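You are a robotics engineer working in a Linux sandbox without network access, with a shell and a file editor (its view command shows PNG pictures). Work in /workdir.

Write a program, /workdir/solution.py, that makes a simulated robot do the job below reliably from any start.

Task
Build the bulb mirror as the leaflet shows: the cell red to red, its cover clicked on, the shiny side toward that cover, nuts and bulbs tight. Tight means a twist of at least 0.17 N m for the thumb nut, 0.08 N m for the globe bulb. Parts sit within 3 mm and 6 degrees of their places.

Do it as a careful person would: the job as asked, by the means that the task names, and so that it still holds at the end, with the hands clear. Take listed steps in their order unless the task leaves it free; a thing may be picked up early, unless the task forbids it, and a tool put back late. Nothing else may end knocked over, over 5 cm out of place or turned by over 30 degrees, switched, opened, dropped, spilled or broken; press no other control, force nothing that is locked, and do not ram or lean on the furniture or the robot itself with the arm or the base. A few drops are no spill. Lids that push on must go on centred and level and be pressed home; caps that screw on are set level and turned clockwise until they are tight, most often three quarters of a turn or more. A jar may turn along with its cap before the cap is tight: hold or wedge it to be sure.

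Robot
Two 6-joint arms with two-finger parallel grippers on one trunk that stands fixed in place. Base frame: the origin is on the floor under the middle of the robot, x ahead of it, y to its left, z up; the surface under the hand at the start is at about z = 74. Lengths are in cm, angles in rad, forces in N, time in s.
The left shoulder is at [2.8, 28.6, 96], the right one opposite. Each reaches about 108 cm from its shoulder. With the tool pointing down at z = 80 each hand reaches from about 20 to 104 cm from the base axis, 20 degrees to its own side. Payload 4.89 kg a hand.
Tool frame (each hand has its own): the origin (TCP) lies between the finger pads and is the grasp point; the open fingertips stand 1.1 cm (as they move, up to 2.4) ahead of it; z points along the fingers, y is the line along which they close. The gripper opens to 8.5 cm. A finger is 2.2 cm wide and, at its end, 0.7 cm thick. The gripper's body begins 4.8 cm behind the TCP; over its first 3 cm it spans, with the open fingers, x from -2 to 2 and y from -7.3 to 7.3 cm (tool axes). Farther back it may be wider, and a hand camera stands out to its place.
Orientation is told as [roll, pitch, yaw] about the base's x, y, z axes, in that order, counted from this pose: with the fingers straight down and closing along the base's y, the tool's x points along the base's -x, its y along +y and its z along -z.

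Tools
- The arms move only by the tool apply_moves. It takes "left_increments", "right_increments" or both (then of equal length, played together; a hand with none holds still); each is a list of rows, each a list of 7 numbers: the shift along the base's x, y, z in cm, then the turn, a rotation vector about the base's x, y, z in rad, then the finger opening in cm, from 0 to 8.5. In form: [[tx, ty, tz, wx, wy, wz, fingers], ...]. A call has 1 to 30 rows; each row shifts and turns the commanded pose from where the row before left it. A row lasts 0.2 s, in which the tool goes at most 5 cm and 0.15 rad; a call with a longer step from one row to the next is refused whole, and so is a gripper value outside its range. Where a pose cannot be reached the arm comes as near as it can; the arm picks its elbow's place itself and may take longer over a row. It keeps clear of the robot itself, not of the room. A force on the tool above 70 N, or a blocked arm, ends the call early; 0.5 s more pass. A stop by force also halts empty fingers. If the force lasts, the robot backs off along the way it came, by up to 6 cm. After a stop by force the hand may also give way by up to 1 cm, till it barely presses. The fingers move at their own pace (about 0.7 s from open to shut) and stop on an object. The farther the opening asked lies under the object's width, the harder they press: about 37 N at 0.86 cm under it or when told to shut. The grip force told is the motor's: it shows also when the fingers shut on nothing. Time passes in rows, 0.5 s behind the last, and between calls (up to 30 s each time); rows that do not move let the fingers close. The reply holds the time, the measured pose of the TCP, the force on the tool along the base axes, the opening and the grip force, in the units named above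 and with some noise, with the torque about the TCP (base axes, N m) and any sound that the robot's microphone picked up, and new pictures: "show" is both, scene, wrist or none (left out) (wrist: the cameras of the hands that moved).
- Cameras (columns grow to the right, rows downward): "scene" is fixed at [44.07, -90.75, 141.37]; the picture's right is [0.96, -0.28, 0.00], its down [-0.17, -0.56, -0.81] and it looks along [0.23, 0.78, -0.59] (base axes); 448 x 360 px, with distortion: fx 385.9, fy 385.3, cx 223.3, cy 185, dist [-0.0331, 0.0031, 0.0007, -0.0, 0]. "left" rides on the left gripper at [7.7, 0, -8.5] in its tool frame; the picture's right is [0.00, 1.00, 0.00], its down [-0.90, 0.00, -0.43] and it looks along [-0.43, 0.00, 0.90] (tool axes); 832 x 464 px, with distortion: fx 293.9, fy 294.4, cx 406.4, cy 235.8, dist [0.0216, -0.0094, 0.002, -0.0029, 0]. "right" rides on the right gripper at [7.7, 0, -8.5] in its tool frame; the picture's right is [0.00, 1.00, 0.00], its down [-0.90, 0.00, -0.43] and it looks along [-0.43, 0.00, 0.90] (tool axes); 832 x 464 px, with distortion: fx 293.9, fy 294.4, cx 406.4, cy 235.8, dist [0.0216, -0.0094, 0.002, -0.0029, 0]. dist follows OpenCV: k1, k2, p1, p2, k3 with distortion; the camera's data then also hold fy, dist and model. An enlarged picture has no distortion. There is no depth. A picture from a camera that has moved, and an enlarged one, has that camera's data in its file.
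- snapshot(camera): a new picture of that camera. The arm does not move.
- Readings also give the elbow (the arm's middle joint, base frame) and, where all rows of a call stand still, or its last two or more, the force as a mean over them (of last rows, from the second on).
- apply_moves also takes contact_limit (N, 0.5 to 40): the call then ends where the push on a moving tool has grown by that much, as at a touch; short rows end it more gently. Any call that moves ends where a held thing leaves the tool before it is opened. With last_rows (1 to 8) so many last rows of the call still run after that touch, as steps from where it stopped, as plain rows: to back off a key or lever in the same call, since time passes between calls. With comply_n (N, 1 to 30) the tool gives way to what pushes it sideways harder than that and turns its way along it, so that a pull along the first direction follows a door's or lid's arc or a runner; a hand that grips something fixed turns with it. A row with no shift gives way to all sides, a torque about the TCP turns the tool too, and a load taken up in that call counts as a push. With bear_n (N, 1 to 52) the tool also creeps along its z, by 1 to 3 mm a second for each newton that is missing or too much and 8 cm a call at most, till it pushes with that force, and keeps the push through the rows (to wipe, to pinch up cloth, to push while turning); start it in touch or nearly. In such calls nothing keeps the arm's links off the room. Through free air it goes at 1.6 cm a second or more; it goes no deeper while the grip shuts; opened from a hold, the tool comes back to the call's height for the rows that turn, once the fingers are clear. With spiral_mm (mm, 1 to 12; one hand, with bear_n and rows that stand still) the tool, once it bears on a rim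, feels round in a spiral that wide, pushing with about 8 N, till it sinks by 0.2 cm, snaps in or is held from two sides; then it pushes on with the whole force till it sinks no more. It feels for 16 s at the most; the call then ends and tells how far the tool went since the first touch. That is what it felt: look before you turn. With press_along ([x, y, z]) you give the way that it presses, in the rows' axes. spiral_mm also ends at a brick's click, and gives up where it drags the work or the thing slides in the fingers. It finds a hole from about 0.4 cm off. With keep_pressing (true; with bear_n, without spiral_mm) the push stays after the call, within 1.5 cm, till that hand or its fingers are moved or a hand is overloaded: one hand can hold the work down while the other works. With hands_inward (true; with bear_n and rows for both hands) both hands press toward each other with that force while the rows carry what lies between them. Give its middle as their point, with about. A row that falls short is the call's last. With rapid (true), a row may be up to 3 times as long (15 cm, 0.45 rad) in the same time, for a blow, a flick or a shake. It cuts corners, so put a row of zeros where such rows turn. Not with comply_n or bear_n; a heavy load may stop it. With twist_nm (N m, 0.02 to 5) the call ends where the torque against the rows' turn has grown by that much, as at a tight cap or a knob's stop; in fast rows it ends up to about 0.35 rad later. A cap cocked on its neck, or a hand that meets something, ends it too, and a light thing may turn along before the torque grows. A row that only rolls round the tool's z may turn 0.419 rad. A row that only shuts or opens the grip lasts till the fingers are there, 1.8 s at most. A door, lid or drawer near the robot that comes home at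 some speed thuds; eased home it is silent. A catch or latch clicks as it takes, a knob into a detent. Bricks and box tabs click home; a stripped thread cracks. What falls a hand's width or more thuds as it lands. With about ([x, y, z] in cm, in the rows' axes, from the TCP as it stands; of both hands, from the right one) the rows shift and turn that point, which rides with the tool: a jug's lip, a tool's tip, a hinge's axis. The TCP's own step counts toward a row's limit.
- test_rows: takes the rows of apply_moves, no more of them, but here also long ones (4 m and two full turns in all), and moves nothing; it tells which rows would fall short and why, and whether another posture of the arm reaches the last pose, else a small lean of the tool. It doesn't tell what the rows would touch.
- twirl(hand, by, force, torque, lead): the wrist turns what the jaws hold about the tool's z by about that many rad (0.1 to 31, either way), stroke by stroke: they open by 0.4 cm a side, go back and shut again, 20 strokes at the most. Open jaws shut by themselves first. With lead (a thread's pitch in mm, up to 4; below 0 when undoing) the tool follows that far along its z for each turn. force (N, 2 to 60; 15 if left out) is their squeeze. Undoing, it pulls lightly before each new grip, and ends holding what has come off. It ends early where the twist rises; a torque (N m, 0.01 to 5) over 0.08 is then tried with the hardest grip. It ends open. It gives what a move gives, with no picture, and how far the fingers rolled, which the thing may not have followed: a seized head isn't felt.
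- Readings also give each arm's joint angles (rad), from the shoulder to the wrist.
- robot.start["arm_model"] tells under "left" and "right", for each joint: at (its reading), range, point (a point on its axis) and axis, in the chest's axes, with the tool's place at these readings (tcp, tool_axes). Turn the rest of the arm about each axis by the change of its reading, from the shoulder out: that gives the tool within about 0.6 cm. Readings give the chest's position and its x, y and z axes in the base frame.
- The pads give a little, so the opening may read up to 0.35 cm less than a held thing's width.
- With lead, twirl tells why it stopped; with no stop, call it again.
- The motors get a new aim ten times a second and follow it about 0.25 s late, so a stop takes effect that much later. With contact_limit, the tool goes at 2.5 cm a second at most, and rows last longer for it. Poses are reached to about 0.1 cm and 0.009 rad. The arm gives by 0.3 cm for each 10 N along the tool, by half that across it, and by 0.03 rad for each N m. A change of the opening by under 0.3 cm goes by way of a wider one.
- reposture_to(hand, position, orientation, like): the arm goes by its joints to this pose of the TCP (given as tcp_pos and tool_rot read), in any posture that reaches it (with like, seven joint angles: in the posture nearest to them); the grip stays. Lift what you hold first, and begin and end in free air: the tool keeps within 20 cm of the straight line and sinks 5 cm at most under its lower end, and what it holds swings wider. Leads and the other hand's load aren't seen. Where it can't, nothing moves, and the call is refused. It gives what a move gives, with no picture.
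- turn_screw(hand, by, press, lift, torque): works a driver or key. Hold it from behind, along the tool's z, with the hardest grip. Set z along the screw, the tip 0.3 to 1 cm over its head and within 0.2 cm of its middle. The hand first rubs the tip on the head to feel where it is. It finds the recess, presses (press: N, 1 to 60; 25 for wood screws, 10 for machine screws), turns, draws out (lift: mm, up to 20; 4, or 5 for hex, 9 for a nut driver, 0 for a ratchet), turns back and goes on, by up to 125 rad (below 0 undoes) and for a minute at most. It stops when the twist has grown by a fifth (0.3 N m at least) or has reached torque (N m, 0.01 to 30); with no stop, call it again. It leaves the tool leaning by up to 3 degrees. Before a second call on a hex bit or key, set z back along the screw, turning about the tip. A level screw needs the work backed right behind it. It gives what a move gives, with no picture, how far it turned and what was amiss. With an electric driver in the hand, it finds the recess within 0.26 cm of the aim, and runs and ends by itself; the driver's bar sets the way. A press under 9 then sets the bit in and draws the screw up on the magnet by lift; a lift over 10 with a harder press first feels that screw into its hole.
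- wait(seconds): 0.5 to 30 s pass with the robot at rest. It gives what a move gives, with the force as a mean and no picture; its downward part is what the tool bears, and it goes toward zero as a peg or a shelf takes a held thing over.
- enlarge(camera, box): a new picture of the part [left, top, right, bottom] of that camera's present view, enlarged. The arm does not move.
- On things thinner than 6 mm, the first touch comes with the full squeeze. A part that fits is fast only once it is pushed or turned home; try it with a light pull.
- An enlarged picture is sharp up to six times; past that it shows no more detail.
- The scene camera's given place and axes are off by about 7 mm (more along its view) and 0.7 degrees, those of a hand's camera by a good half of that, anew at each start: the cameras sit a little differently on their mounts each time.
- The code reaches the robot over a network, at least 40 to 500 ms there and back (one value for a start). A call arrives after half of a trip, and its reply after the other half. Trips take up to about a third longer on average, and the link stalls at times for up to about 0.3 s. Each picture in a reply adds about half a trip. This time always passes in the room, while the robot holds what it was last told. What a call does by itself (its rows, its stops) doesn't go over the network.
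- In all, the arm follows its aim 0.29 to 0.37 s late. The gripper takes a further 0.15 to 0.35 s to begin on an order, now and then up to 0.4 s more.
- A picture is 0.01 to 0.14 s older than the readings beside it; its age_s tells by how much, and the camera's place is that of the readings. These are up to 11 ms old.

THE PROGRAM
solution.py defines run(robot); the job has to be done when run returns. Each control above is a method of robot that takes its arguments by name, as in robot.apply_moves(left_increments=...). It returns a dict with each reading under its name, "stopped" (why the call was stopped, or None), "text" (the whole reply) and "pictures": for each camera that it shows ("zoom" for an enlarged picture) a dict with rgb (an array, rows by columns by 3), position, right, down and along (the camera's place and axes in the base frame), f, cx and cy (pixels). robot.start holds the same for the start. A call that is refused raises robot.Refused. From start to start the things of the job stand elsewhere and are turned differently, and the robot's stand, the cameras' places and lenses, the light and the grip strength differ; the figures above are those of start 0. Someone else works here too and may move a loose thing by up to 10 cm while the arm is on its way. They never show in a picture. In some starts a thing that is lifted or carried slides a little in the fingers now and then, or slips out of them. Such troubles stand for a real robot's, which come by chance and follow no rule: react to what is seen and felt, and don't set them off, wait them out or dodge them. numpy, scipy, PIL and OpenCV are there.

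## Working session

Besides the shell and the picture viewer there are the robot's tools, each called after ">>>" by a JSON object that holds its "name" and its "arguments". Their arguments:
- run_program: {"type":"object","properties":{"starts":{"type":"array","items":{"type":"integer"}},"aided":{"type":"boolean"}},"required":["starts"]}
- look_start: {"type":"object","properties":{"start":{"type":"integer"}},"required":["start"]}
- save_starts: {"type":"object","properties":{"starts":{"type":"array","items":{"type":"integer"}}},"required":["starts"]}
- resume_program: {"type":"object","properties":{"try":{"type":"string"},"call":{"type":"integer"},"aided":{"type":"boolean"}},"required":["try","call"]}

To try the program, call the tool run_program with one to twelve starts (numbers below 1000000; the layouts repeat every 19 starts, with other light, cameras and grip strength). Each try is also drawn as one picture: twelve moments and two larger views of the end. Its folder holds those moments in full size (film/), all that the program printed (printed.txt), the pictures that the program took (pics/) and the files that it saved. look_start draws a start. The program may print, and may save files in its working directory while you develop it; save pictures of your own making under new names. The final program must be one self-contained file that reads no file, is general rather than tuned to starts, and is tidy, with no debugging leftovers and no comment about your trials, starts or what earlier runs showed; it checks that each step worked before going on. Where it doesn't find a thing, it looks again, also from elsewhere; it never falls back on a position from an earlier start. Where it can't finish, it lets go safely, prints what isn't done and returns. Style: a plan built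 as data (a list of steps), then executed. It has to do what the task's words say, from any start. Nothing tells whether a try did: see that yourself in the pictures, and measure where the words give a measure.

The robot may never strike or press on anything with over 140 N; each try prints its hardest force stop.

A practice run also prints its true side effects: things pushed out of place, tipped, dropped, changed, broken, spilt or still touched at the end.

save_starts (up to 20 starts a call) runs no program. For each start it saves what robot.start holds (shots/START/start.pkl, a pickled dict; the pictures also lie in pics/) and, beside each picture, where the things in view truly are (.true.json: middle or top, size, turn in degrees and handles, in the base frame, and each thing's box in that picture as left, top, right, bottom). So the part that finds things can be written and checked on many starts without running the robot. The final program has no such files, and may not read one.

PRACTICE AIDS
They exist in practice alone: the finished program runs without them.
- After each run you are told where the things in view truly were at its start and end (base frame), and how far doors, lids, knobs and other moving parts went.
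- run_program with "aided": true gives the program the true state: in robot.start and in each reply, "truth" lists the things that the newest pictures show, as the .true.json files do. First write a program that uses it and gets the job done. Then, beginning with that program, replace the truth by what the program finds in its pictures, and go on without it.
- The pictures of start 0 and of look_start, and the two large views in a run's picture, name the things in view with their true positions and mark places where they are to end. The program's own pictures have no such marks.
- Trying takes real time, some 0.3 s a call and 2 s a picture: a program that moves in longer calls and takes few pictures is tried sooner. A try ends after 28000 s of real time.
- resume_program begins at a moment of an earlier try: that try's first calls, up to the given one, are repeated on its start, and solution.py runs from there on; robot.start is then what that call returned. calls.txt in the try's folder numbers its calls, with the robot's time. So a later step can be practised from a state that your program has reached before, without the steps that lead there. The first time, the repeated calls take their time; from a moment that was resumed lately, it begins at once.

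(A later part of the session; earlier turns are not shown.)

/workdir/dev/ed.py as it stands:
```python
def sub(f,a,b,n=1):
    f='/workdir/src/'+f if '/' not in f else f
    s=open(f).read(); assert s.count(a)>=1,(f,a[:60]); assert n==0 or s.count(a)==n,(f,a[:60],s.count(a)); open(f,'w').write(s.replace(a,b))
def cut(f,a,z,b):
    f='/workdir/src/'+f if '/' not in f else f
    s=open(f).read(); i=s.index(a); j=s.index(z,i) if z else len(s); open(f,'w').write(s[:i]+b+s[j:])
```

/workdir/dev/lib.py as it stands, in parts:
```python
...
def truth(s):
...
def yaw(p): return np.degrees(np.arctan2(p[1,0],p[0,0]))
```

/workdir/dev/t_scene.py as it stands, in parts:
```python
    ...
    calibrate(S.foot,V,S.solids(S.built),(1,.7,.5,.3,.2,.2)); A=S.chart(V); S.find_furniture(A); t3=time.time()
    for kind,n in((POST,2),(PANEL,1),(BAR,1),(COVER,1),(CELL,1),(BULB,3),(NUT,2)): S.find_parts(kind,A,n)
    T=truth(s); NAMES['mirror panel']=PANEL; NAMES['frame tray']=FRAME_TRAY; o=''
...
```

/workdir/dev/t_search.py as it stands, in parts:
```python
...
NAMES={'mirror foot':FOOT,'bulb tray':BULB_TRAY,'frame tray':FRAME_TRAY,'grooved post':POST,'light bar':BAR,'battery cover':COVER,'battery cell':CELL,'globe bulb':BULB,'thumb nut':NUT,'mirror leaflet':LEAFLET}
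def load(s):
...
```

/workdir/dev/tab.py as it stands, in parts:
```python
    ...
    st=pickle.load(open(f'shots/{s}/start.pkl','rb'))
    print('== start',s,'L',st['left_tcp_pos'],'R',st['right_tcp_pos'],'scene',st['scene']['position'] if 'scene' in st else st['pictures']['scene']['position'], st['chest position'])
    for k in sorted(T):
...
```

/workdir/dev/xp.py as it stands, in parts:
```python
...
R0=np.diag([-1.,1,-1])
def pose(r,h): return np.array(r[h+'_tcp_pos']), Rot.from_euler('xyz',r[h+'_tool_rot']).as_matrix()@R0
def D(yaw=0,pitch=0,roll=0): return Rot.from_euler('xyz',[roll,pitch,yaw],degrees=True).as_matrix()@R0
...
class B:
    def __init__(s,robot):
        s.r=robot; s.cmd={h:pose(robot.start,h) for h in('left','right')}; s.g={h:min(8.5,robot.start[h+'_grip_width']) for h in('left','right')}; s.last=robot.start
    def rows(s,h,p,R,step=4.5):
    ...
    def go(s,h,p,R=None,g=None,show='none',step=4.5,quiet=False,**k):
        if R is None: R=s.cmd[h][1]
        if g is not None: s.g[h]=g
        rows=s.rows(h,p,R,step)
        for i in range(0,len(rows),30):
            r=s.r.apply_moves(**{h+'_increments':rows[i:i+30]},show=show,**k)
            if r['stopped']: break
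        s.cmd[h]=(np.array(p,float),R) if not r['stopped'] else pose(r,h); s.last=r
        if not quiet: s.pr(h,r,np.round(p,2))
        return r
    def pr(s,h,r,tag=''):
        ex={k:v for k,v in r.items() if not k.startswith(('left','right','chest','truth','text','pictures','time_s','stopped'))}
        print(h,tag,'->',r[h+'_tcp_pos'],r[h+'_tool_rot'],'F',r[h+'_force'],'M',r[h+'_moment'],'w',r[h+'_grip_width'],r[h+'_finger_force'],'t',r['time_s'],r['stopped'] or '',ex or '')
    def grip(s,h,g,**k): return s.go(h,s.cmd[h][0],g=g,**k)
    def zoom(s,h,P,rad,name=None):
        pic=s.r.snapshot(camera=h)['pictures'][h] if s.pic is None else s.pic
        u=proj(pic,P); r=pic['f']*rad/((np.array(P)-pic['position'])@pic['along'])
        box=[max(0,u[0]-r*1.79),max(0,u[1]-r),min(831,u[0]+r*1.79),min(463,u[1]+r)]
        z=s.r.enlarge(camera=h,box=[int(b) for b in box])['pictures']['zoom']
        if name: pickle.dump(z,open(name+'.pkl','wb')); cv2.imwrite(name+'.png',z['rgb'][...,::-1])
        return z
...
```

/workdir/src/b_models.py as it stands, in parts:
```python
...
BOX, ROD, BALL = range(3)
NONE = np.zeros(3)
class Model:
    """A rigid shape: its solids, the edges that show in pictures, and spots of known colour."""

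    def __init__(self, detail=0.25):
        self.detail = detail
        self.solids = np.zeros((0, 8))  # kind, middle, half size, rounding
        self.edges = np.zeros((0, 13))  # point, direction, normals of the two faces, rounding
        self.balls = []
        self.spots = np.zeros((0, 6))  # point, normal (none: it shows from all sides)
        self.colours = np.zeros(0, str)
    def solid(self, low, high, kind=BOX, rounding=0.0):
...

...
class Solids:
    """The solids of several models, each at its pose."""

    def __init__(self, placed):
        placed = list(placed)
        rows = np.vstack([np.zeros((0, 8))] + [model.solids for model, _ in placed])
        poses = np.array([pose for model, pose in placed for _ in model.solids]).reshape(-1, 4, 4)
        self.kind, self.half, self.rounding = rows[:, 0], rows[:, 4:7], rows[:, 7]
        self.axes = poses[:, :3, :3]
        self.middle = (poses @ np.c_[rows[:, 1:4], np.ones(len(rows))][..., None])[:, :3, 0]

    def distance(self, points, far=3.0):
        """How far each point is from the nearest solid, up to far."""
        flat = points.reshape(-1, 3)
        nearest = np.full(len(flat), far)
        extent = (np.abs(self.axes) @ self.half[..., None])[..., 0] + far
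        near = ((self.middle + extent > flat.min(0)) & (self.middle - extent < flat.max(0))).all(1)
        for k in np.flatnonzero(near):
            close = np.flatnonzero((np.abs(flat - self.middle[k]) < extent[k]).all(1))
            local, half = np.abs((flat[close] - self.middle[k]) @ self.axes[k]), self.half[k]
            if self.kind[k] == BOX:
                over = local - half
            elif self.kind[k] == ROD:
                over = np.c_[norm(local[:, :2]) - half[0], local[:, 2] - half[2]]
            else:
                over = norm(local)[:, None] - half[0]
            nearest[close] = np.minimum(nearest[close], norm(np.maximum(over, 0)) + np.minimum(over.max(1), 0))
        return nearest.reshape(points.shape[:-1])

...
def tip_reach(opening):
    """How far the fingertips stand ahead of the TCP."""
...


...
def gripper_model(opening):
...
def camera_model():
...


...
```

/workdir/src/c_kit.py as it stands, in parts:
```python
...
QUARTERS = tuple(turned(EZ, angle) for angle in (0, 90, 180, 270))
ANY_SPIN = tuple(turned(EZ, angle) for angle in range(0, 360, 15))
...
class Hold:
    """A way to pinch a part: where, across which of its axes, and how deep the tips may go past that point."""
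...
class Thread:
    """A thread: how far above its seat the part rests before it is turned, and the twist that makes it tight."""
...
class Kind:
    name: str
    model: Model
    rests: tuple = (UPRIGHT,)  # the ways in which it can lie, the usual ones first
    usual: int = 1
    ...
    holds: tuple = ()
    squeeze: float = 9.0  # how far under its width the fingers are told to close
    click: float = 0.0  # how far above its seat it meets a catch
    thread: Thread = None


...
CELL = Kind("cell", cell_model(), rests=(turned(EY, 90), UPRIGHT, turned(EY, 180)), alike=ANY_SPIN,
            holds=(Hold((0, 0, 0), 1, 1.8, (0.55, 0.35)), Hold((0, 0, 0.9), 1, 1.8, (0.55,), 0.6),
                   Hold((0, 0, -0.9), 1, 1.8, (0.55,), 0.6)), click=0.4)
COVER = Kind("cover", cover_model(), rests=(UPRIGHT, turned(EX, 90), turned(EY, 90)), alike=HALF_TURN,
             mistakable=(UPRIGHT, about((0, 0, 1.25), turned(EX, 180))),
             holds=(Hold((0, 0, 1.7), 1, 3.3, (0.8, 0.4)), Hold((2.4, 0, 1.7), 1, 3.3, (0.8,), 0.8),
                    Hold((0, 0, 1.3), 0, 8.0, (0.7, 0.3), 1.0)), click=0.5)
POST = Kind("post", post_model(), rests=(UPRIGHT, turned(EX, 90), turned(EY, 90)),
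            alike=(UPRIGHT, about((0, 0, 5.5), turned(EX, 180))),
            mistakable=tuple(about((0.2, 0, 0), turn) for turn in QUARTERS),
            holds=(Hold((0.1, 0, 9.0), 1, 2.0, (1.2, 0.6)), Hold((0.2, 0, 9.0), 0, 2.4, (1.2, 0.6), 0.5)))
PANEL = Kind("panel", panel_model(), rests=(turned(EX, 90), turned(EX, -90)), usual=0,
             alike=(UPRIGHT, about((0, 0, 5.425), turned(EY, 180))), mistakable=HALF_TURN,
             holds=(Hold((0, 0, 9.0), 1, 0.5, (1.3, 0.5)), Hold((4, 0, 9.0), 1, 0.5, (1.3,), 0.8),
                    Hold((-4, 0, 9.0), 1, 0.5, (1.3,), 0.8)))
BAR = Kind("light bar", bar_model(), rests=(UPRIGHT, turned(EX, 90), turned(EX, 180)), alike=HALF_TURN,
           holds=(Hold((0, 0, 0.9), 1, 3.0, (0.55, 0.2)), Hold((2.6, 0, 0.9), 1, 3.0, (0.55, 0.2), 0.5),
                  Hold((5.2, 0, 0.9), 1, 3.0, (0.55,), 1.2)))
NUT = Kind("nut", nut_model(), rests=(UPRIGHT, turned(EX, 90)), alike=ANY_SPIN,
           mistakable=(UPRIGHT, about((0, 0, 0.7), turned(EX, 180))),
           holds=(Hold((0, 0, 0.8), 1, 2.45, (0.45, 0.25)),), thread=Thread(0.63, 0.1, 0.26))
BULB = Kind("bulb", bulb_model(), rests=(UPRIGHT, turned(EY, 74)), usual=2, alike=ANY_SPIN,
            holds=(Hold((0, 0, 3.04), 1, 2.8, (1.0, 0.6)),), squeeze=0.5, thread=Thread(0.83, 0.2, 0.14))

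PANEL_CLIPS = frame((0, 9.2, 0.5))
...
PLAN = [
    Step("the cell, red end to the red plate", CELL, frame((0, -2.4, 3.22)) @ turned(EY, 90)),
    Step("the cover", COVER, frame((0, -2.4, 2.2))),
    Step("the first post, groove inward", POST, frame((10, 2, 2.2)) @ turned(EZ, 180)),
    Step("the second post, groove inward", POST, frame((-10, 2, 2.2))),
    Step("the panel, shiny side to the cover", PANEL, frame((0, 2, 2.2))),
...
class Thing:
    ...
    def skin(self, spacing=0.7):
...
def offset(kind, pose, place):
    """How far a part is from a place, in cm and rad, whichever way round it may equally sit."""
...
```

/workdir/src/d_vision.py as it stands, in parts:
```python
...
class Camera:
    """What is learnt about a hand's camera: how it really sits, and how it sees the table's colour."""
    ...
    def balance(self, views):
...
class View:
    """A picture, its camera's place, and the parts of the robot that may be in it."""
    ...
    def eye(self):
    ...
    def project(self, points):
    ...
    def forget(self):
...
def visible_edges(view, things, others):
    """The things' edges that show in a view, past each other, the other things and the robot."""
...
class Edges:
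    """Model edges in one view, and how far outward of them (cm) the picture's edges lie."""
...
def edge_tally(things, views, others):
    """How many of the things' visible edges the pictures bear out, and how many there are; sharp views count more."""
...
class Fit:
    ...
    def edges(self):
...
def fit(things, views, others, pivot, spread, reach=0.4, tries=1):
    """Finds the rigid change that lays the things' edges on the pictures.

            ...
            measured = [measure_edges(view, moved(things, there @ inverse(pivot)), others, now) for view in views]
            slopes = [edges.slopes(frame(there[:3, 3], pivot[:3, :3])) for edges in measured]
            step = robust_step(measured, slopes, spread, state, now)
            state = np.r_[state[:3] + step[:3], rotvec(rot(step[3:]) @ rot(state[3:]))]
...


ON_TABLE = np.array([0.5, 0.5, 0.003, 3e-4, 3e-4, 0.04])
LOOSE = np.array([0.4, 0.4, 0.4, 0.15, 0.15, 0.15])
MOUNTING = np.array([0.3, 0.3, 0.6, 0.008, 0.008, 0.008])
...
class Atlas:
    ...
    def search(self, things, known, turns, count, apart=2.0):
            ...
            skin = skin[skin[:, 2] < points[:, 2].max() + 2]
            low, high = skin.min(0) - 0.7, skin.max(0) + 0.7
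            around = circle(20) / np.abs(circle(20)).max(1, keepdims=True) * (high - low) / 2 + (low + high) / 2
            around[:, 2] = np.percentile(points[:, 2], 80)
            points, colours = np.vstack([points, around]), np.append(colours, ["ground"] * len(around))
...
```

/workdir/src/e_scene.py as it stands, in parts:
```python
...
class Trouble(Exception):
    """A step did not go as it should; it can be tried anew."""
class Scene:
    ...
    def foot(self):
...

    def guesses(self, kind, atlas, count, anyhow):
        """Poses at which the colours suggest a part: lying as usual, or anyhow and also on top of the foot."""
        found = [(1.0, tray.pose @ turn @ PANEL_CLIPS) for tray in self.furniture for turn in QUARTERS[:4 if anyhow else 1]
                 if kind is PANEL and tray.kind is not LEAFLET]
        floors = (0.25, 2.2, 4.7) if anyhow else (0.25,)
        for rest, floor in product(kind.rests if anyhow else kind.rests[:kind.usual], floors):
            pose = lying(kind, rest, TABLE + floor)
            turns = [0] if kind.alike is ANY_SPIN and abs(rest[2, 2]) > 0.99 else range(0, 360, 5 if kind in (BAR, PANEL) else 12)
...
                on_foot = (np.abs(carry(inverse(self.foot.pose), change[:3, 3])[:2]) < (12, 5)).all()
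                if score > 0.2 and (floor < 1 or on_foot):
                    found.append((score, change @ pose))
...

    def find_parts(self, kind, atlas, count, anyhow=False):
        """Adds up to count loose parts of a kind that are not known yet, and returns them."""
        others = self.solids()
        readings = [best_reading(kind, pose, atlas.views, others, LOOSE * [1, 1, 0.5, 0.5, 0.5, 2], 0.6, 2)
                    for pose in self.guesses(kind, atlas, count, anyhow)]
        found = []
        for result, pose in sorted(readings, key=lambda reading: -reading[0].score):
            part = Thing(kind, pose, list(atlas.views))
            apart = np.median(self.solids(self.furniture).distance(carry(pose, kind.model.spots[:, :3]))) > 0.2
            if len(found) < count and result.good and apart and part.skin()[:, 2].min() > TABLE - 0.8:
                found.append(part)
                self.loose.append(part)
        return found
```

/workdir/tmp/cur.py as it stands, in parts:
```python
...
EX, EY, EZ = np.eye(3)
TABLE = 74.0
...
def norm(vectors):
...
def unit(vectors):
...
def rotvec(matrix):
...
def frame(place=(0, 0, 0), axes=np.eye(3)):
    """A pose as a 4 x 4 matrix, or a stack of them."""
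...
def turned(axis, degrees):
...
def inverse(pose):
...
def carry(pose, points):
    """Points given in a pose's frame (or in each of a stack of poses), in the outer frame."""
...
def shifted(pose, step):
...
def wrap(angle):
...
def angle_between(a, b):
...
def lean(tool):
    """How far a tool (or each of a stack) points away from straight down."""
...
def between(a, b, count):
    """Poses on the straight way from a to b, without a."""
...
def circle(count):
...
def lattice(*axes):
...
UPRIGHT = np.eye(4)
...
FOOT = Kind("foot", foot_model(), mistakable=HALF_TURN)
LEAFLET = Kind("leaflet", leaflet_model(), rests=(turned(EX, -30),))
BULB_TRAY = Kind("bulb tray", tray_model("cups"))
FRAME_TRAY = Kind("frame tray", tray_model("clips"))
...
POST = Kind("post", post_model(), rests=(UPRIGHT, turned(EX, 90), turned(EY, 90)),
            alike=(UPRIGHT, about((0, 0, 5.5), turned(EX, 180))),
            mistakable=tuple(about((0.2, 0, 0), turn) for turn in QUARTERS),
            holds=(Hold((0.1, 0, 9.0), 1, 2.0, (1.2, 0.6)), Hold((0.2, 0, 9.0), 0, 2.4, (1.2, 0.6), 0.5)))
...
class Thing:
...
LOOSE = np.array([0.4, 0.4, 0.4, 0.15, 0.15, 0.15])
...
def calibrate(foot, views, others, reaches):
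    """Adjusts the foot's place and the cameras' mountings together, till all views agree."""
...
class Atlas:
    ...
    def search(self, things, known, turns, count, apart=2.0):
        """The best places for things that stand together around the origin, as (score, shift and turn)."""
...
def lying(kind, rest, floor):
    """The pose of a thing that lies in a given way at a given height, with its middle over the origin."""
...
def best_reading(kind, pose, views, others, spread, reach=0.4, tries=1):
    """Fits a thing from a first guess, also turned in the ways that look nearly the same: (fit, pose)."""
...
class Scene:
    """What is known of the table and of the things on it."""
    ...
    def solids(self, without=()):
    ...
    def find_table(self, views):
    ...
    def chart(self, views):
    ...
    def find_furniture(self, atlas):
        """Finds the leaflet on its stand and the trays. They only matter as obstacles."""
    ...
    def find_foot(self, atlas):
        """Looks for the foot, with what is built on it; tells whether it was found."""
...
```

```bash
cd /workdir/dev && cat > t_post.py <<'E'
from t_search import *
import cur
def prep(s):
    V,cams=load(s); S=Scene(); f=f'/workdir/tmp/prep{s}.pkl'; K={k.name:k for k in(LEAFLET,BULB_TRAY,FRAME_TRAY,FOOT)}
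    if not os.path.exists(f):
        S.find_table(V); A=S.chart(V); S.find_furniture(A); S.find_foot(A); calibrate(S.foot,V,S.solids(S.built),(1,.7,.5,.3,.2,.2)); A=S.chart(V); S.find_furniture(A)
        pickle.dump((S.low,S.high,[(t.kind.name,t.pose) for t in S.things],{h:c.correction for h,c in cams.items()}),open(f,'wb'))
    S.low,S.high,T,C=pickle.load(open(f,'rb')); T=[Thing(K[n],p) for n,p in T]; S.furniture,S.built=T[:-1],T[-1:]
    for h in C: cams[h].correction=C[h]
    return V,S,S.chart(V)
if __name__=='__main__':
  for s in map(int,sys.argv[2:]):
    V,S,A=prep(s); kind=getattr(cur,sys.argv[1]); tr=[t for t in truth(s) if NAMES.get(t['name']) is kind]; print(s,[(t['centre'],t['yaw']) for t in tr])
    p=lying(kind,UPRIGHT,TABLE+.25)
    for sc,ch in A.search([Thing(kind,p)],S.things,range(0,360,12 if kind is POST else 5),len(tr)+2):
        t0=time.time(); r,q=best_reading(kind,ch@p,V,S.solids(),LOOSE*[1,1,.5,.5,.5,2],.6,2)
        print(f'  {sc:.2f}',ch[:2,3],round(yaw(ch)),'->',Thing(kind,q).middle,round(yaw(q)),f'tilt {np.degrees(angle_between(q[:3,2],EZ)):.0f} e{r.edges:.2f} c{r.colour:.2f} {time.time()-t0:.1f}s')
E
(python t_post.py POST 0 7 3 > ../tmp/a.txt 2>&1 &  python t_post.py POST 12 15 13 > ../tmp/b.txt 2>&1; wait); cat ../tmp/a.txt ../tmp/b.txt
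```

```text
0 [([70.4, 29.6, 80.0], 176.0), ([69.4, 15.6, 80.0], 176.0)]
  0.52 [69.5 16.5] 180 -> [69.66 16.47 79.94] 176 tilt 1 e0.63 c0.95 1.7s
  0.48 [ 67.  -41.5] -12 -> [ 67.86 -41.    79.44] 9 tilt 6 e0.18 c0.67 1.5s
  0.45 [ 66.5 -43.5] -36 -> [ 66.67 -43.44  79.57] -26 tilt 2 e0.11 c0.64 1.4s
  0.44 [ 68.  -39.5] -12 -> [ 68.22 -39.6   79.67] -14 tilt 0 e0.27 c0.60 1.4s
7 [([71.0, 49.8, 80.0], -173.0), ([72.8, 35.9, 80.0], -173.0)]
  0.46 [72.5 35.5] -84 -> [73.11 35.79 80.03] -173 tilt 0 e0.87 c0.98 1.3s
  0.43 [54.  -9.5] 96 -> [53.98 -9.16 79.16] -81 tilt 3 e0.23 c0.62 1.6s
  0.39 [ 51.  -13.5] 0 -> [ 51.57 -14.01  79.52] 161 tilt 4 e0.30 c0.68 1.3s
  0.37 [ 53.5 -11.5] 12 -> [ 53.49 -11.15  79.49] -69 tilt 2 e0.21 c0.62 1.5s
3 [([52.0, 28.8, 80.0], 173.0), ([50.2, 15.0, 80.0], 173.0)]
  0.51 [ 44.5 -50.5] 0 -> [ 44.5  -50.33  79.41] 3 tilt 7 e0.31 c0.94 0.9s
  0.51 [ 44.5 -53. ] 0 -> [ 44.63 -52.21  79.76] 4 tilt 8 e0.17 c0.84 0.8s
  0.44 [52. 29.] -36 -> [52.03 28.89 79.86] -26 tilt 1 e0.61 c0.99 1.4s
  0.44 [50.5 15.5] -12 -> [50.35 15.07 80.02] 172 tilt 0 e0.83 c0.98 1.1s
12 [([57.0, 32.4, 80.0], 178.0), ([56.5, 18.5, 80.0], 178.0)]
  0.47 [ 38.5 -47. ] 84 -> [ 39.16 -46.67  79.6 ] -173 tilt 6 e0.28 c0.72 0.8s
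  0.46 [56.5 33.5] 180 -> [56.75 32.85 80.12] 176 tilt 3 e0.65 c1.00 1.6s
  0.46 [ 43.5 -46. ] 0 -> [ 44.11 -46.19  79.63] -88 tilt 5 e0.33 c0.72 0.8s
  0.44 [56.  19.5] -12 -> [56.21 18.87 80.09] 177 tilt 3 e0.65 c0.99 1.6s
15 [([49.0, 27.6, 80.0], -163.0), ([53.1, 14.2, 80.0], -163.0)]
  0.49 [53.5 14.5] -36 -> [53.63 14.42 79.99] -144 tilt 2 e0.59 c0.99 1.4s
  0.46 [ 56. -41.] -96 -> [ 55.78 -40.59  78.88] -90 tilt 5 e0.17 c0.68 1.3s
  0.43 [ 56. -43.] -168 -> [ 55.67 -42.42  79.43] -70 tilt 5 e0.09 c0.66 1.3s
  0.42 [ 56.5 -45. ] 12 -> [ 57.05 -44.13  79.22] -85 tilt 1 e0.11 c0.56 1.2s
13 [([60.7, 49.1, 80.0], -174.0), ([62.0, 35.2, 80.0], -174.0)]
  0.51 [62.  34.5] 168 -> [61.99 35.09 79.95] -175 tilt 0 e0.87 c0.98 1.6s
  0.50 [60.5 49.5] 0 -> [60.82 49.36 79.75] 172 tilt 1 e0.72 c0.94 1.4s
  0.43 [ 55.  -37.5] 0 -> [ 55.27 -37.76  79.4 ] -99 tilt 5 e0.14 c0.63 1.5s
  0.42 [62.  36.5] 168 -> [61.8  36.03 79.8 ] 2 tilt 11 e0.51 c0.85 1.6s
```

```bash
cd /workdir/dev && python - <<'E'
from ed import *
sub('d_vision.py','''            low, high = skin.min(0) - 0.7, skin.max(0) + 0.7
''','''            margin = 0.4 + 0.15 * np.ptp(skin[:, 2])
            low, high = skin.min(0) - margin, skin.max(0) + margin
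''')
sub('d_vision.py','np.percentile(points[:, 2], 80)','np.percentile(points[:, 2], 90)')
sub('c_kit.py','for turn in QUARTERS),','for turn in ANY_SPIN[::3]),')
sub('d_vision.py','''            slopes = [edges.slopes(frame(there[:3, 3], pivot[:3, :3])) for edges in measured]
''','''            for edges in measured if now > 0.25 else ():
                edges.found &= edges.outer | ~edges.outer.any()
            slopes = [edges.slopes(frame(there[:3, 3], pivot[:3, :3])) for edges in measured]
''')
sub('/workdir/dev/t_scene.py','(POST,2),(PANEL,1),(BAR,1),(COVER,1)','(COVER,1),(PANEL,1),(POST,2),(BAR,1)')
sub('/workdir/dev/t_post.py','[1,1,.5,.5,.5,2],.6,2','[1,1,.5,.5,.5,1.5],.6,1')
E
(python t_post.py POST 0 7 3 > ../tmp/a.txt 2>&1 &  python t_post.py POST 12 15 13 > ../tmp/b.txt 2>&1; wait); cat ../tmp/a.txt ../tmp/b.txt; python t_post.py BAR 12 18 1
```

```text
0 [([70.4, 29.6, 80.0], 176.0), ([69.4, 15.6, 80.0], 176.0)]
  0.80 [70. 16.] 168 -> [69.63 15.83 79.99] 175 tilt 0 e0.87 c0.97 2.0s
  0.62 [71.  29.5] 96 -> [70.68 29.8  79.99] 176 tilt 0 e0.85 c1.00 1.8s
  0.55 [ 67.  -41.5] 168 -> [ 66.66 -41.38  80.15] -63 tilt 5 e0.18 c0.63 1.6s
  0.51 [ 66.5 -43.5] -60 -> [ 66.54 -43.16  79.53] -56 tilt 3 e0.11 c0.66 1.6s
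7 [([71.0, 49.8, 80.0], -173.0), ([72.8, 35.9, 80.0], -173.0)]
  0.77 [73.  35.5] 168 -> [73.11 35.79 80.03] -173 tilt 0 e0.86 c0.98 1.8s
  0.70 [71. 50.] 180 -> [71.31 49.71 80.02] -171 tilt 0 e0.90 c0.97 1.7s
  0.47 [73.5 37.5] -108 -> [73.46 36.68 79.5 ] -165 tilt 5 e0.56 c0.83 1.6s
  0.43 [ 53.5 -10.5] -96 -> [ 53.49 -10.75  79.87] 161 tilt 1 e0.21 c0.61 2.0s
3 [([52.0, 28.8, 80.0], 173.0), ([50.2, 15.0, 80.0], 173.0)]
  0.79 [50.5 15.5] 180 -> [50.35 15.07 80.02] 172 tilt 0 e0.84 c0.98 1.6s
  0.75 [52.5 29. ] 168 -> [52.18 28.91 80.  ] 173 tilt 0 e0.85 c0.99 1.6s
  0.63 [ 44.5 -50.5] 180 -> [ 44.65 -49.8   79.63] -174 tilt 9 e0.37 c0.92 1.0s
  0.57 [ 45.  -53.5] 84 -> [ 44.67 -53.27  79.7 ] 3 tilt 8 e0.20 c0.79 0.9s
12 [([57.0, 32.4, 80.0], 178.0), ([56.5, 18.5, 80.0], 178.0)]
  0.80 [56.5 32.5] 168 -> [56.76 32.68 79.73] 178 tilt 1 e0.81 c1.00 2.1s
  0.79 [56.5 19. ] 168 -> [56.22 18.71 80.04] 178 tilt 0 e0.90 c0.99 2.0s
  0.55 [ 41.  -46.5] 168 -> [ 41.03 -47.11  79.45] 7 tilt 2 e0.23 c0.76 1.0s
  0.54 [ 39. -47.] 84 -> [ 38.81 -47.16  79.62] -85 tilt 3 e0.22 c0.75 0.9s
15 [([49.0, 27.6, 80.0], -163.0), ([53.1, 14.2, 80.0], -163.0)]
  0.77 [53.5 14.5] 168 -> [53.51 14.48 80.05] -163 tilt 0 e0.88 c0.99 1.9s
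  0.75 [49.5 28. ] 180 -> [49.41 27.9  80.06] -163 tilt 1 e0.86 c0.99 1.4s
  0.51 [ 57. -41.] 0 -> [ 57.08 -40.75  79.7 ] -92 tilt 6 e0.16 c0.70 1.7s
  0.48 [49. 30.] 12 -> [48.69 29.8  79.61] 18 tilt 4 e0.33 c0.56 1.2s
13 [([60.7, 49.1, 80.0], -174.0), ([62.0, 35.2, 80.0], -174.0)]
  0.82 [62. 35.] 180 -> [61.99 35.09 79.95] -175 tilt 0 e0.87 c0.98 1.8s
  0.79 [60.5 49. ] -84 -> [60.64 49.02 79.93] -174 tilt 0 e0.84 c0.94 1.6s
  0.51 [62. 37.] -96 -> [61.74 36.36 80.01] 86 tilt 2 e0.48 c0.75 1.8s
  0.47 [61. 51.] 156 -> [61.25 50.46 79.95] -178 tilt 1 e0.48 c0.62 1.4s
12 [([48.5, 25.8, 76.9], -92.0)]
  0.69 [48.5 26. ] 90 -> [48.32 25.91 76.44] 88 tilt 6 e0.64 c0.86 0.2s
  0.43 [48.5 28. ] -90 -> [48.46 27.8  76.19] -92 tilt 2 e0.46 c0.67 0.2s
  0.37 [48.5 31. ] 90 -> [48.62 30.8  76.08] 87 tilt 3 e0.45 c0.47 0.2s
18 [([62.3, 27.0, 76.6], 92.0)]
  0.63 [62.  27.5] -90 -> [62.29 27.24 76.23] -88 tilt 6 e0.64 c0.85 0.2s
  0.39 [62.  32.5] -90 -> [62.36 32.54 76.35] -89 tilt 2 e0.46 c0.51 0.2s
  0.34 [62.5 22. ] 95 -> [62.74 22.06 76.66] 94 tilt 9 e0.55 c0.51 0.3s
1 [([59.8, 27.1, 76.7], -63.0)]
  0.69 [60.  26.5] -65 -> [59.95 26.72 76.81] -63 tilt 4 e0.76 c0.90 0.3s
  0.37 [57.5 31.5] 115 -> [57.57 31.47 76.48] 115 tilt 3 e0.46 c0.47 0.3s
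  0.37 [62.  22.5] 115 -> [62.2  22.07 76.79] 116 tilt 3 e0.51 c0.49 0.3s
```

```bash
cd /workdir/dev && python - <<'E'
from ed import *
cut('e_scene.py','    def guesses(',None,'''    def guesses(self, kind, atlas, count, anyhow):
        """Poses at which the colours suggest a part: lying as usual, or anyhow and also on top of the foot."""
        trays = sorted((thing for thing in self.furniture if thing.kind is not LEAFLET), key=lambda tray: tray.kind is BULB_TRAY)
        found = [(1.0, tray.pose @ turn @ PANEL_CLIPS) for turn in QUARTERS[:4 if anyhow else 1] for tray in trays if kind is PANEL]
        floors = (0.25, 2.2, 4.7) if anyhow else (0.25,)
        for rest, floor in product(kind.rests if anyhow else kind.rests[:kind.usual], floors):
            pose = lying(kind, rest, TABLE + floor)
            turns = [0] if kind.alike is ANY_SPIN and abs(rest[2, 2]) > 0.99 else range(0, 360, 5 if kind in (BAR, PANEL) else 12)
            for score, change in atlas.search([Thing(kind, pose)], self.things, turns, 2 * count + 1):
                on_foot = (np.abs(carry(inverse(self.foot.pose), change[:3, 3])[:2]) < (12, 5)).all()
                if score > 0.2 and (floor < 1 or on_foot):
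                    found.append((score, change @ pose))
        return [pose for _, pose in sorted(found, key=lambda entry: -entry[0])[:3 * count + 9 * anyhow + 2]]

    def find_parts(self, kind, atlas, count, anyhow=False):
        """Adds up to count loose parts of a kind that are not known yet, and returns them."""
        others, places, found = self.solids(), [], []
        for pose in self.guesses(kind, atlas, count, anyhow):
            if kind.rests[:kind.usual] != kind.rests[:1] or anyhow or sum(place[0][0].edges > 0.8 for place in places) < count:
                reading = best_reading(kind, pose, atlas.views, others, LOOSE, 0.6, max(1, 5 // len(kind.mistakable)))
                if reading[0].good:
                    middle = Thing(kind, reading[1]).middle
                    same = [place for place in places if norm(Thing(kind, place[0][1]).middle - middle) < 2.0]
                    if same:
                        same[0].append(reading)
                    else:
                        places.append([reading])
        for _, pose in sorted(map(most_likely, places), key=lambda reading: -reading[0].score):
            part = Thing(kind, pose, list(atlas.views))
            apart = np.median(self.solids(self.furniture).distance(carry(pose, kind.model.spots[:, :3]))) > 0.2
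            if len(found) < count and apart and part.skin()[:, 2].min() > TABLE - 0.8:
                found.append(part)
                self.loose.append(part)
        return found

    def free_spot(self, part):
        """The bare stretch of table, within easy reach, that is farthest from everything else."""
        low, high = np.maximum(self.low + 9, (38, -48)), np.minimum(self.high - 9, (82, 48))
        spots = lattice(np.arange(low[0], high[0], 2), np.arange(low[1], high[1], 2), [TABLE + 0.4])
        room = self.solids([part]).distance(spots, 12) - 0.03 * norm(spots - part.middle)
        return spots[room.argmax()] * [1, 1, 0]


''')
sub('e_scene.py','if kind.rests[:kind.usual] != kind.rests[:1] or anyhow or sum(place[0][0].edges > 0.8 for place in places) < count:','if anyhow or kind.usual > 1 or sum(place[0][0].edges > 0.8 for place in places) < count:')
sub('d_vision.py','LOOSE = np.array([0.4, 0.4, 0.4, 0.15, 0.15, 0.15])','LOOSE = np.array([0.4, 0.4, 0.4, 0.12, 0.12, 0.2])')
sub('c_kit.py','(0.55, 0.2)), Hold((2.6, 0, 0.9), 1, 3.0, (0.55, 0.2), 0.5)','(0.55, 0.2, -0.1)), Hold((2.6, 0, 0.9), 1, 3.0, (0.55, 0.2), 0.5)')
E
cat > ../src/f_arms.py <<'E'
# ---------------------------------------------------------------- the arms
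ROLL_LIMIT = 2.88
LINK_RADII = np.array([9.0] * 4 + [6.0] * 9 + [6.3] * 4 + [4.5] * 2)
CAMERA = camera_model()


class Arm:
    """An arm's kinematics, for many poses at once. The last joint rolls the tool about its own axis."""

    def __init__(self, model, chest):
        self.moving = np.flatnonzero(np.any(model["axis"], 1))
        self.home, self.limits = (np.array(model[key])[self.moving] for key in ("at", "range"))
        self.points = carry(chest, np.array(model["point"])[self.moving])
        self.axes = unit(np.array(model["axis"])[self.moving]) @ chest[:3, :3].T
        self.tool = chest @ frame(model["tcp"], rot(rotvec(np.array(model["tool_axes"]).T)))
        self.clockwise = np.sign(self.axes[5] @ self.tool[:3, 2])

    def chain(self, joints):
        """The joints' points and axes, and the tool's pose."""
        link, points, axes = frame(np.zeros((len(joints), 3))), [], []
        for point, axis, angle in zip(self.points, self.axes, (joints - self.home).T):
            points.append(carry(link, point))
            axes.append(link[:, :3, :3] @ axis)
            turn = rot(angle[:, None] * axis)
            link = link @ frame(point - turn @ point, turn)
        return np.stack(points, 1), np.stack(axes, 1), link @ self.tool

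    def solve(self, poses):
        """Joint angles for tool poses, and which poses are comfortably within reach."""
        joints = np.tile(self.home, (len(poses), 1))
        for _ in range(24):
            points, axes, tool = self.chain(joints)
            ahead, axes = tool[:, None, :3, 2], axes[:, :5]
            miss = np.hstack([poses[:, :3, 3] - tool[:, :3, 3], 25 * np.cross(tool[:, :3, 2], poses[:, :3, 2])])
            if norm(miss).max() < 1e-3:
                break
            slopes = np.concatenate([np.cross(axes, tool[:, None, :3, 3] - points[:, :5]),
                                     25 * (axes - ahead * (axes * ahead).sum(2, keepdims=True))], 2)
            step = np.linalg.solve(slopes @ slopes.swapaxes(1, 2) + 2 * np.eye(5), slopes @ miss[..., None])[..., 0]
            joints[:, :5] += step * np.minimum(1, 0.3 / (np.abs(step).max(1, keepdims=True) + 1e-12))
        roll = np.arctan2((poses[:, :3, 0] * tool[:, :3, 1]).sum(1), (poses[:, :3, 0] * tool[:, :3, 0]).sum(1))
        joints[:, 5] = wrap(joints[:, 5] + self.clockwise * roll)
        within = ((joints > self.limits[:, 0] + 0.05) & (joints < self.limits[:, 1] - 0.05)).all(1)
        easy = (joints[:, 2] > 0.3) & (np.abs(np.sin(joints[:, 4])) > 0.35)
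        return joints, (norm(miss) < 0.05) & within & easy

    def roll(self, poses):
        """How far the wrist is rolled clockwise at these poses."""
        return self.clockwise * self.solve(poses)[0][:, 5]

    def rolled(self, poses, rolls):
        """The same poses with the wrist rolled to given angles."""
        return poses @ frame(axes=rot((rolls - self.roll(poses))[:, None] * EZ))

    def links(self, joints):
        """Middles of the balls (LINK_RADII) that enclose the arm."""
        points, _, tool = self.chain(joints)
        top, flange = carry(tool, [0, 0, -24]), carry(tool, [0, 0, -15])
        limbs = ((points[:, 1], points[:, 2], 4), (points[:, 2], points[:, 3], 9), (points[:, 3], points[:, 4], 2),
                 (points[:, 4], top, 2), (top, flange, 2))
        return np.stack([start + (end - start) * (k + 1) / count for start, end, count in limbs for k in range(count)], 1)


@lru_cache(maxsize=None)
def hand_skin(opening):
    """Points all over a hand, and the margin that each needs: the fingers may come closer to things than the rest."""
    model = Model()
    model.solids = gripper_model(opening).solids[[0, 1, 3, 4]]
    fingers, body = model.skin(0.6), np.vstack([gripper_model(opening).skin(1.3), CAMERA.skin(1.3)])
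    points = np.vstack([fingers, body[body[:, 2] < tip_reach(opening) - 4.2]])
    return points, np.where(np.arange(len(points)) < len(fingers), 0, 0.45)


def hand_room(obstacles, poses, opening):
    """How much room a hand has at each pose, up to 2.5 cm."""
    points, margins = hand_skin(round(opening, 1))
    chunks = np.array_split(poses.reshape(-1, 4, 4), poses.size // 1600 + 1)
    room = np.concatenate([(obstacles.distance(carry(chunk, points)) - margins).min(1) for chunk in chunks])
    return room.reshape(poses.shape[:-2])


def backed_off(poses, distances):
    """Each pose drawn back along its tool's axis by each distance."""
    return poses[..., None, :, :] @ frame(-np.array(distances, float)[:, None] * EZ)


class Hand:
    """One arm with its gripper and camera: its readings, its plain moves and its pictures."""

    def __init__(self, link, side):
        self.link, self.side, self.camera = link, side, Camera()
        start = link.reading
        self.arm = Arm(start["arm_model"][side], frame(start["chest position"], np.array(start["chest axes"]).T))
        self.aim, self.opening = self.pose, min(8.5, self.width)
        self.lens = start["pictures"][side]
        self.mount = inverse(self.pose) @ View(self.lens, self.camera, None).told
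        self.load, self.hold, self.held = None, None, None  # the part in the fingers, its Hold, its pose in the tool's frame

    def read(self, name):
        return np.array(self.link.reading[f"{self.side}_{name}"], float)

    @property
    def pose(self):
        return frame(self.read("tcp_pos"), Rotation.from_euler("xyz", self.read("tool_rot")).as_matrix() @ DOWN)

    @property
    def width(self):
        return float(self.read("grip_width"))

    @property
    def other(self):
        return next(hand for hand in self.link.hands if hand is not self)

    def pinches(self, width):
        return self.read("finger_force") > 2 and max(0.3 * width, width - 0.55) < self.width < width + 0.45

    def bulk(self, pose=None, camera=True):
        """The arm and hand as placed models, now or at another pose."""
        pose, links = self.pose if pose is None else pose, Model()
        for middle, radius in zip(self.arm.links(self.arm.solve(pose[None])[0])[0], LINK_RADII):
            links.solid(middle - radius, middle + radius, BALL)
        return [(gripper_model(round(self.width, 1)), pose)] + [(CAMERA, pose), (links, UPRIGHT)] * camera

    def arm_room(self, obstacles, poses):
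        """How much room the arm has at each pose; less than none where it is out of reach."""
        joints, reached = self.arm.solve(poses)
        room = (obstacles.distance(self.arm.links(joints), 12) - LINK_RADII)[:, 4:].min(1)
        return np.where(reached & (np.abs(joints[:, 5]) < ROLL_LIMIT + 0.1), room, -9)

    def play(self, poses, **options):
        """Runs through the poses, one to a row. Tells whether the move was stopped."""
        for first in range(0, len(poses), 30):
            rows = []
            for pose in poses[first:first + 30]:
                rows.append([*map(float, pose[:3, 3] - self.aim[:3, 3]), *map(float, rotvec(pose @ inverse(self.aim))), self.opening])
                self.aim = pose
            stopped = self.link.call("apply_moves", **{f"{self.side}_increments": rows}, **options)["stopped"]
            if stopped:
                self.aim = self.pose
            if self.load:
                self.load.pose = self.pose @ self.held
            if stopped:
                return True
        return False

    def way_to(self, goal, step):
        distance, angle = gap(self.aim, goal)
        return between(self.aim, goal, int(max(distance / step, angle / 0.14)) + 1)

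    def slide(self, goal, step=2.0, **options):
        """Goes straight to a pose. Tells whether the move was stopped."""
        return self.play([*self.way_to(goal, step), goal], **options)

    def rest(self, rows=2):
        self.play([self.aim] * rows)

    def settle(self, goal):
        """Makes sure that the hand has come to the goal."""
        for _ in range(3):
            distance, angle = gap(self.pose, goal)
            if distance < 0.25 and angle < 0.02:
                return
            self.rest(3)
            if gap(self.pose, goal)[0] > 5:
                break
            self.aim = self.pose
            self.slide(goal, 1.0)
        self.aim = self.pose
        raise Trouble(f"the {self.side} arm did not reach its goal")

    def grip(self, opening):
        """Moves the fingers and waits till they are there, or press on something."""
        closing, self.opening = opening < self.width, float(np.clip(opening, 0, 8.5))
        for _ in range(4):
            self.rest(3)
            if abs(self.width - self.opening) < 0.12 or (closing and self.read("finger_force") > 2):
                return

    def let_go(self, opening):
        self.load = None
        self.grip(opening)

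    def view_from(self, pose, picture=None, robot=None):
        """A picture as a view; without one, the view that the camera would have from a pose."""
        view = View(picture or self.lens, self.camera, Solids(self.bulk(pose, False) + (robot or self.other.bulk())))
        if picture is None:
            view.told = pose @ self.mount
        return view

    def glance(self):
        return self.view_from(self.pose, self.link.call("snapshot", camera=self.side)["pictures"][self.side])

    def look(self, points):
        """An enlarged picture of the region around some points."""
        whole = self.view_from(self.pose)
        pixels = np.clip(whole.project(points), 0, whole.size)
        half = np.minimum(np.maximum(np.ptp(pixels, axis=0) / 2 + 18, whole.size / 12), whole.size / 2 - 1)
        middle = np.clip((pixels.min(0) + pixels.max(0)) / 2, half, whole.size - 1 - half)
        box = [int(edge) for edge in (*(middle - half), *(middle + half))]
        return self.view_from(self.pose, self.link.call("enlarge", camera=self.side, box=box)["pictures"]["zoom"])


class Link:
    """The line to the robot, and its latest readings."""

    def __init__(self, robot):
        self.robot, self.reading = robot, dict(robot.start)
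        self.hands = [Hand(self, side) for side in ("left", "right")]

    def call(self, control, **arguments):
        try:
            reply = getattr(self.robot, control)(**arguments)
        except self.robot.Refused as refusal:
            for hand in self.hands:
                hand.aim = hand.pose
            raise Trouble(f"the robot refused a call: {refusal}") from refusal
        self.reading.update(reply)
        return reply


E
cat > ../src/g_planning.py <<'E'
# ---------------------------------------------------------------- planning
def route(hand, goal, obstacles, lowest=0.0):
    """Poses, one to a row, that take a hand and its load to a goal clear of the obstacles; None if there are none.

    It tries the straight way, then ways up, over and down at growing heights. The wrist rolls within its range."""
    start, arm = hand.aim, hand.arm
    load = carry(hand.held, hand.load.kind.model.skin(1.0)) if hand.load else None

    def room(poses):
        least = np.minimum(hand_room(obstacles, poses, hand.width), hand.arm_room(obstacles, poses))
        return least if load is None else np.minimum(least, obstacles.distance(carry(poses, load)).min(1))

    def leg(a, b, step):
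        rolls = arm.roll(np.stack([a, b]))
        swing = np.cross(a[:3, 2], b[:3, 2])
        end = frame(b[:3, 3], rot(unit(swing) * angle_between(a[:3, 2], b[:3, 2])) @ a[:3, :3])
        distance, angle = gap(a, end)
        count = int(max(distance / step, (angle + abs(rolls[1] - rolls[0])) / 0.13)) + 1
        while True:
            poses = arm.rolled(between(a, end, count), np.linspace(*rolls, count + 1)[1:])
            if norm(rotvec(poses @ inverse(np.vstack([a[None], poses[:-1]])))).max() < 0.145 or count > 120:
                return poses
            count += 1 + count // 8

    ends = room(np.stack([start, goal]))
    if ends[1] < 0:
        return None
    for height in [None, *np.arange(max(start[2, 3], goal[2, 3], lowest), 128, 4)][bool(lowest):]:
        corners = [start, goal] if height is None else [
            start, shifted(start, (height - start[2, 3]) * EZ), shifted(goal, (height - goal[2, 3]) * EZ), goal]
        legs = [(a, b) for a, b in zip(corners, corners[1:]) if sum(gap(a, b)) > 0.01]
        poses = np.vstack([leg(a, b, 1.5) for a, b in legs] + [goal[None]])
        needed = np.minimum.reduce([np.full(len(poses), 2.2)] + [
            least - 0.15 + 0.3 * norm((poses[:, :2, 3] - end[:2, 3])) for least, end in zip(ends, (start, goal))])
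        if (room(poses) > needed).all():
            return np.vstack([np.vstack([leg(a, b, 3.0 if hand.load else 4.5), b[None]]) for a, b in legs] + [goal[None]])
    return None


def viewpoints(points, elevations):
    """Tool poses from which a hand's camera has the points in the upper middle of its picture."""
    middle = (points.min(0) + points.max(0)) / 2
    distance, poses = np.clip(2.2 * norm(points - middle).max(), 24, 42), []
    for elevation, heading in product(elevations, range(0, 360, 20)):
        sight = (turned(EZ, heading) @ turned(EY, -elevation))[:3, :3] @ -EZ
        axes = (turned(EZ, heading) @ turned(EY, 19 - elevation))[:3, :3] @ DOWN
        poses.append(frame(middle - distance * sight - axes @ (7.7, 0, -8.5), axes))
    return np.array(poses)


def knowledge(view, things, others, spread):
    """How much a view would tell about the things' pose, as an information matrix in units of its spread."""
    points, _, out, outer = visible_edges(view, things, others)
    edges = Edges(points, out, outer, np.zeros(len(points)), outer, 0.04)
    slopes = edges.slopes(frame(things[0].middle)) * spread
    return edges.weight * slopes.T @ slopes


@lru_cache(maxsize=None)
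def pinches(kind, hold):
    """The tool's poses on a part, in the part's frame, that keep the open hand clear of it; and what each costs."""
    poses, costs = [], []
    for (rank, depth), flip, angle in product(enumerate(hold.depths), (1,) if kind.alike is ANY_SPIN else (1, -1), range(0, 360, 10)):
        across = flip * np.eye(3)[hold.across]
        ahead = turned(across, angle)[:3, :3] @ -EZ
        poses.append(frame(hold.point + (depth - tip_reach(hold.width)) * ahead, np.c_[np.cross(across, ahead), across, ahead]))
        costs.append(hold.cost + 0.25 * rank)
    poses = np.array(poses)
    clear = hand_room(Solids([(kind.model, UPRIGHT)]), backed_off(poses, (0, 2, 4)), min(8.5, hold.width + 0.7)).min(1) > 0.1
    return poses[clear], np.array(costs)[clear]


@dataclass
class Grasp:
    cost: float
    hand: Hand
    hold: Hold
    opening: float
    tool: np.ndarray  # in the part's frame, as the part lies
    target: np.ndarray  # the part's pose at which it is let go


def plan_grasp(scene, hands, part, targets, rise):
    """The best way to pick a part up so that it can be lowered, from rise cm above, to one of the target poses."""
    kind, obstacles, plans = part.kind, scene.obstacles([part]), []
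    for hold in kind.holds:
        if plans and min(plan.cost for plan in plans) < hold.cost + 0.2:
            break
        tools, costs = pinches(kind, hold)
        tools, costs = (np.array(kind.alike)[:, None] @ tools).reshape(-1, 4, 4), np.tile(costs, len(kind.alike))
        steep = lean(part.pose @ tools) < 1.0
        tools, costs = tools[steep], (costs + lean(part.pose @ tools))[steep]
        if not len(tools):
            continue
        picks = part.pose @ tools
        openings, least = np.zeros(len(tools)), hand_room(obstacles, picks, hold.width)
        for extra, penalty in ((1.5, 0), (0.7, 0.3)):
            untried, opening = np.flatnonzero((openings == 0) & (least > 0.1)), min(8.5, hold.width + extra)
            if len(untried):
                room = hand_room(obstacles, backed_off(picks[untried], (0, 0.9, 2.5, 4.5, 7)), opening)
                openings[untried] = opening * (room.min(1) > 0.12)
                costs[untried] += (penalty + 0.6 * np.maximum(0, 1 - room[:, 1:].min(1))) * (room.min(1) > 0.12)
        tools, costs, openings = tools[openings > 0], costs[openings > 0], openings[openings > 0]
        for hand in hands if len(tools) else ():
            picks = part.pose @ tools
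            reachable = np.minimum(hand.arm_room(obstacles, picks), hand.arm_room(obstacles, shifted(picks, 12 * EZ))) > 0.5
            side = 0.012 * abs(part.pose[1, 3] - hand.arm.points[0, 1])
            places = np.array(targets)[:, None] @ tools
            total = costs + side + 0.03 * np.abs(hand.arm.roll(picks)) + 1.5 * lean(places)
            total[(lean(places) > 0.9) | ~reachable] = np.inf
            order = np.argsort(total, axis=None)[:min(720, np.isfinite(total).sum())]
            for first in range(0, len(order), 60):
                target, tool = np.unravel_index(order[first:first + 60], total.shape)
                ends = places[target, tool]
                room = np.minimum.reduce([
                    hand_room(obstacles, shifted(ends[:, None], np.linspace(0, rise, 6)[:, None] ** 2 / rise * EZ), hold.width).min(1),
                    hand_room(obstacles, backed_off(ends, (0, 1.5, 3.5, 6)), min(8.5, hold.width + 0.8)).min(1),
                    hand.arm_room(obstacles, ends), hand.arm_room(obstacles, shifted(ends, (rise + 2) * EZ))])
                cost = total[target, tool] + 0.5 * np.maximum(0, 1 - room) + 0.03 * np.abs(hand.arm.roll(ends))
                plans += [Grasp(cost[k], hand, hold, openings[tool[k]], tools[tool[k]], targets[target[k]])
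                          for k in np.flatnonzero(room > 0.1)]
                if (room > 0.1).any():
                    break
    return min(plans, key=lambda plan: plan.cost, default=None)


E
cat > ../src/h_builder.py <<'E'
# ---------------------------------------------------------------- the work
HOVER = 16.4 + 0.8  # height over the foot's base at which a part's underside clears the rods and sockets
SURVEY_HEIGHT = 112.0
FOOT_SLID = np.array([0.3, 0.3, 0.02, 0.001, 0.001, 0.03])
IN_FINGERS = np.array([0.3, 0.04, 0.3, 0.02, 0.1, 0.02])
GLOBE_IN_FINGERS = np.array([0.3, 0.04, 0.3, 0.1, 0.1, 0.1])
SEATED = np.array([0.15, 0.15, 0.3, 0.04, 0.04, 0.05])


class Builder:
    def __init__(self, robot):
        self.link, self.scene = Link(robot), Scene()
        self.hands = self.link.hands
        self.missing = {}  # how many parts of each kind are still to go in
        self.surveys = 0

    # ------------------------------------------------------------ getting about
    def obstacles(self, hand, with_other=True):
        solids = self.scene.obstacles([hand.load])
        return solids + Solids(hand.other.bulk(), margin=1.5) if with_other else solids

    def travel(self, hand, goal, lowest=0.0, may_ask=True):
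        """Takes a hand to a pose through free air. The other hand makes way if it must."""
        poses = route(hand, goal, self.obstacles(hand), lowest)
        if poses is None and may_ask and not hand.other.load:
            self.park(hand.other)
            poses = route(hand, goal, self.obstacles(hand), lowest)
        if poses is None:
            raise Trouble(f"there is no free way for the {hand.side} hand")
        stopped = hand.play(poses)
        self.check_load(hand)
        if stopped:
            raise Trouble(f"the {hand.side} arm was stopped on its way")
        hand.settle(goal)

    def park(self, hand):
        goal = frame((48, np.sign(hand.arm.points[0, 1]) * 42, SURVEY_HEIGHT - 4), DOWN)
        roll = np.clip(hand.arm.roll(hand.aim[None]), -2.5, 2.5)
        self.travel(hand, hand.arm.rolled(goal[None], roll)[0], may_ask=False)

    def make_way(self, hand, poses):
        """Sends the other hand off if it is near any of these poses of a hand."""
        other = Solids(hand.other.bulk())
        if min(hand_room(other, poses, 8.5).min(), hand.arm_room(other, poses).min()) < 2.4:
            self.park(hand.other)

    def check_load(self, hand):
        if hand.load and not hand.pinches(hand.hold.width):
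            part, hand.load = hand.load, None
            self.scene.loose.remove(part)
            raise Trouble(f"the {part.kind.name} is not in the fingers any more")

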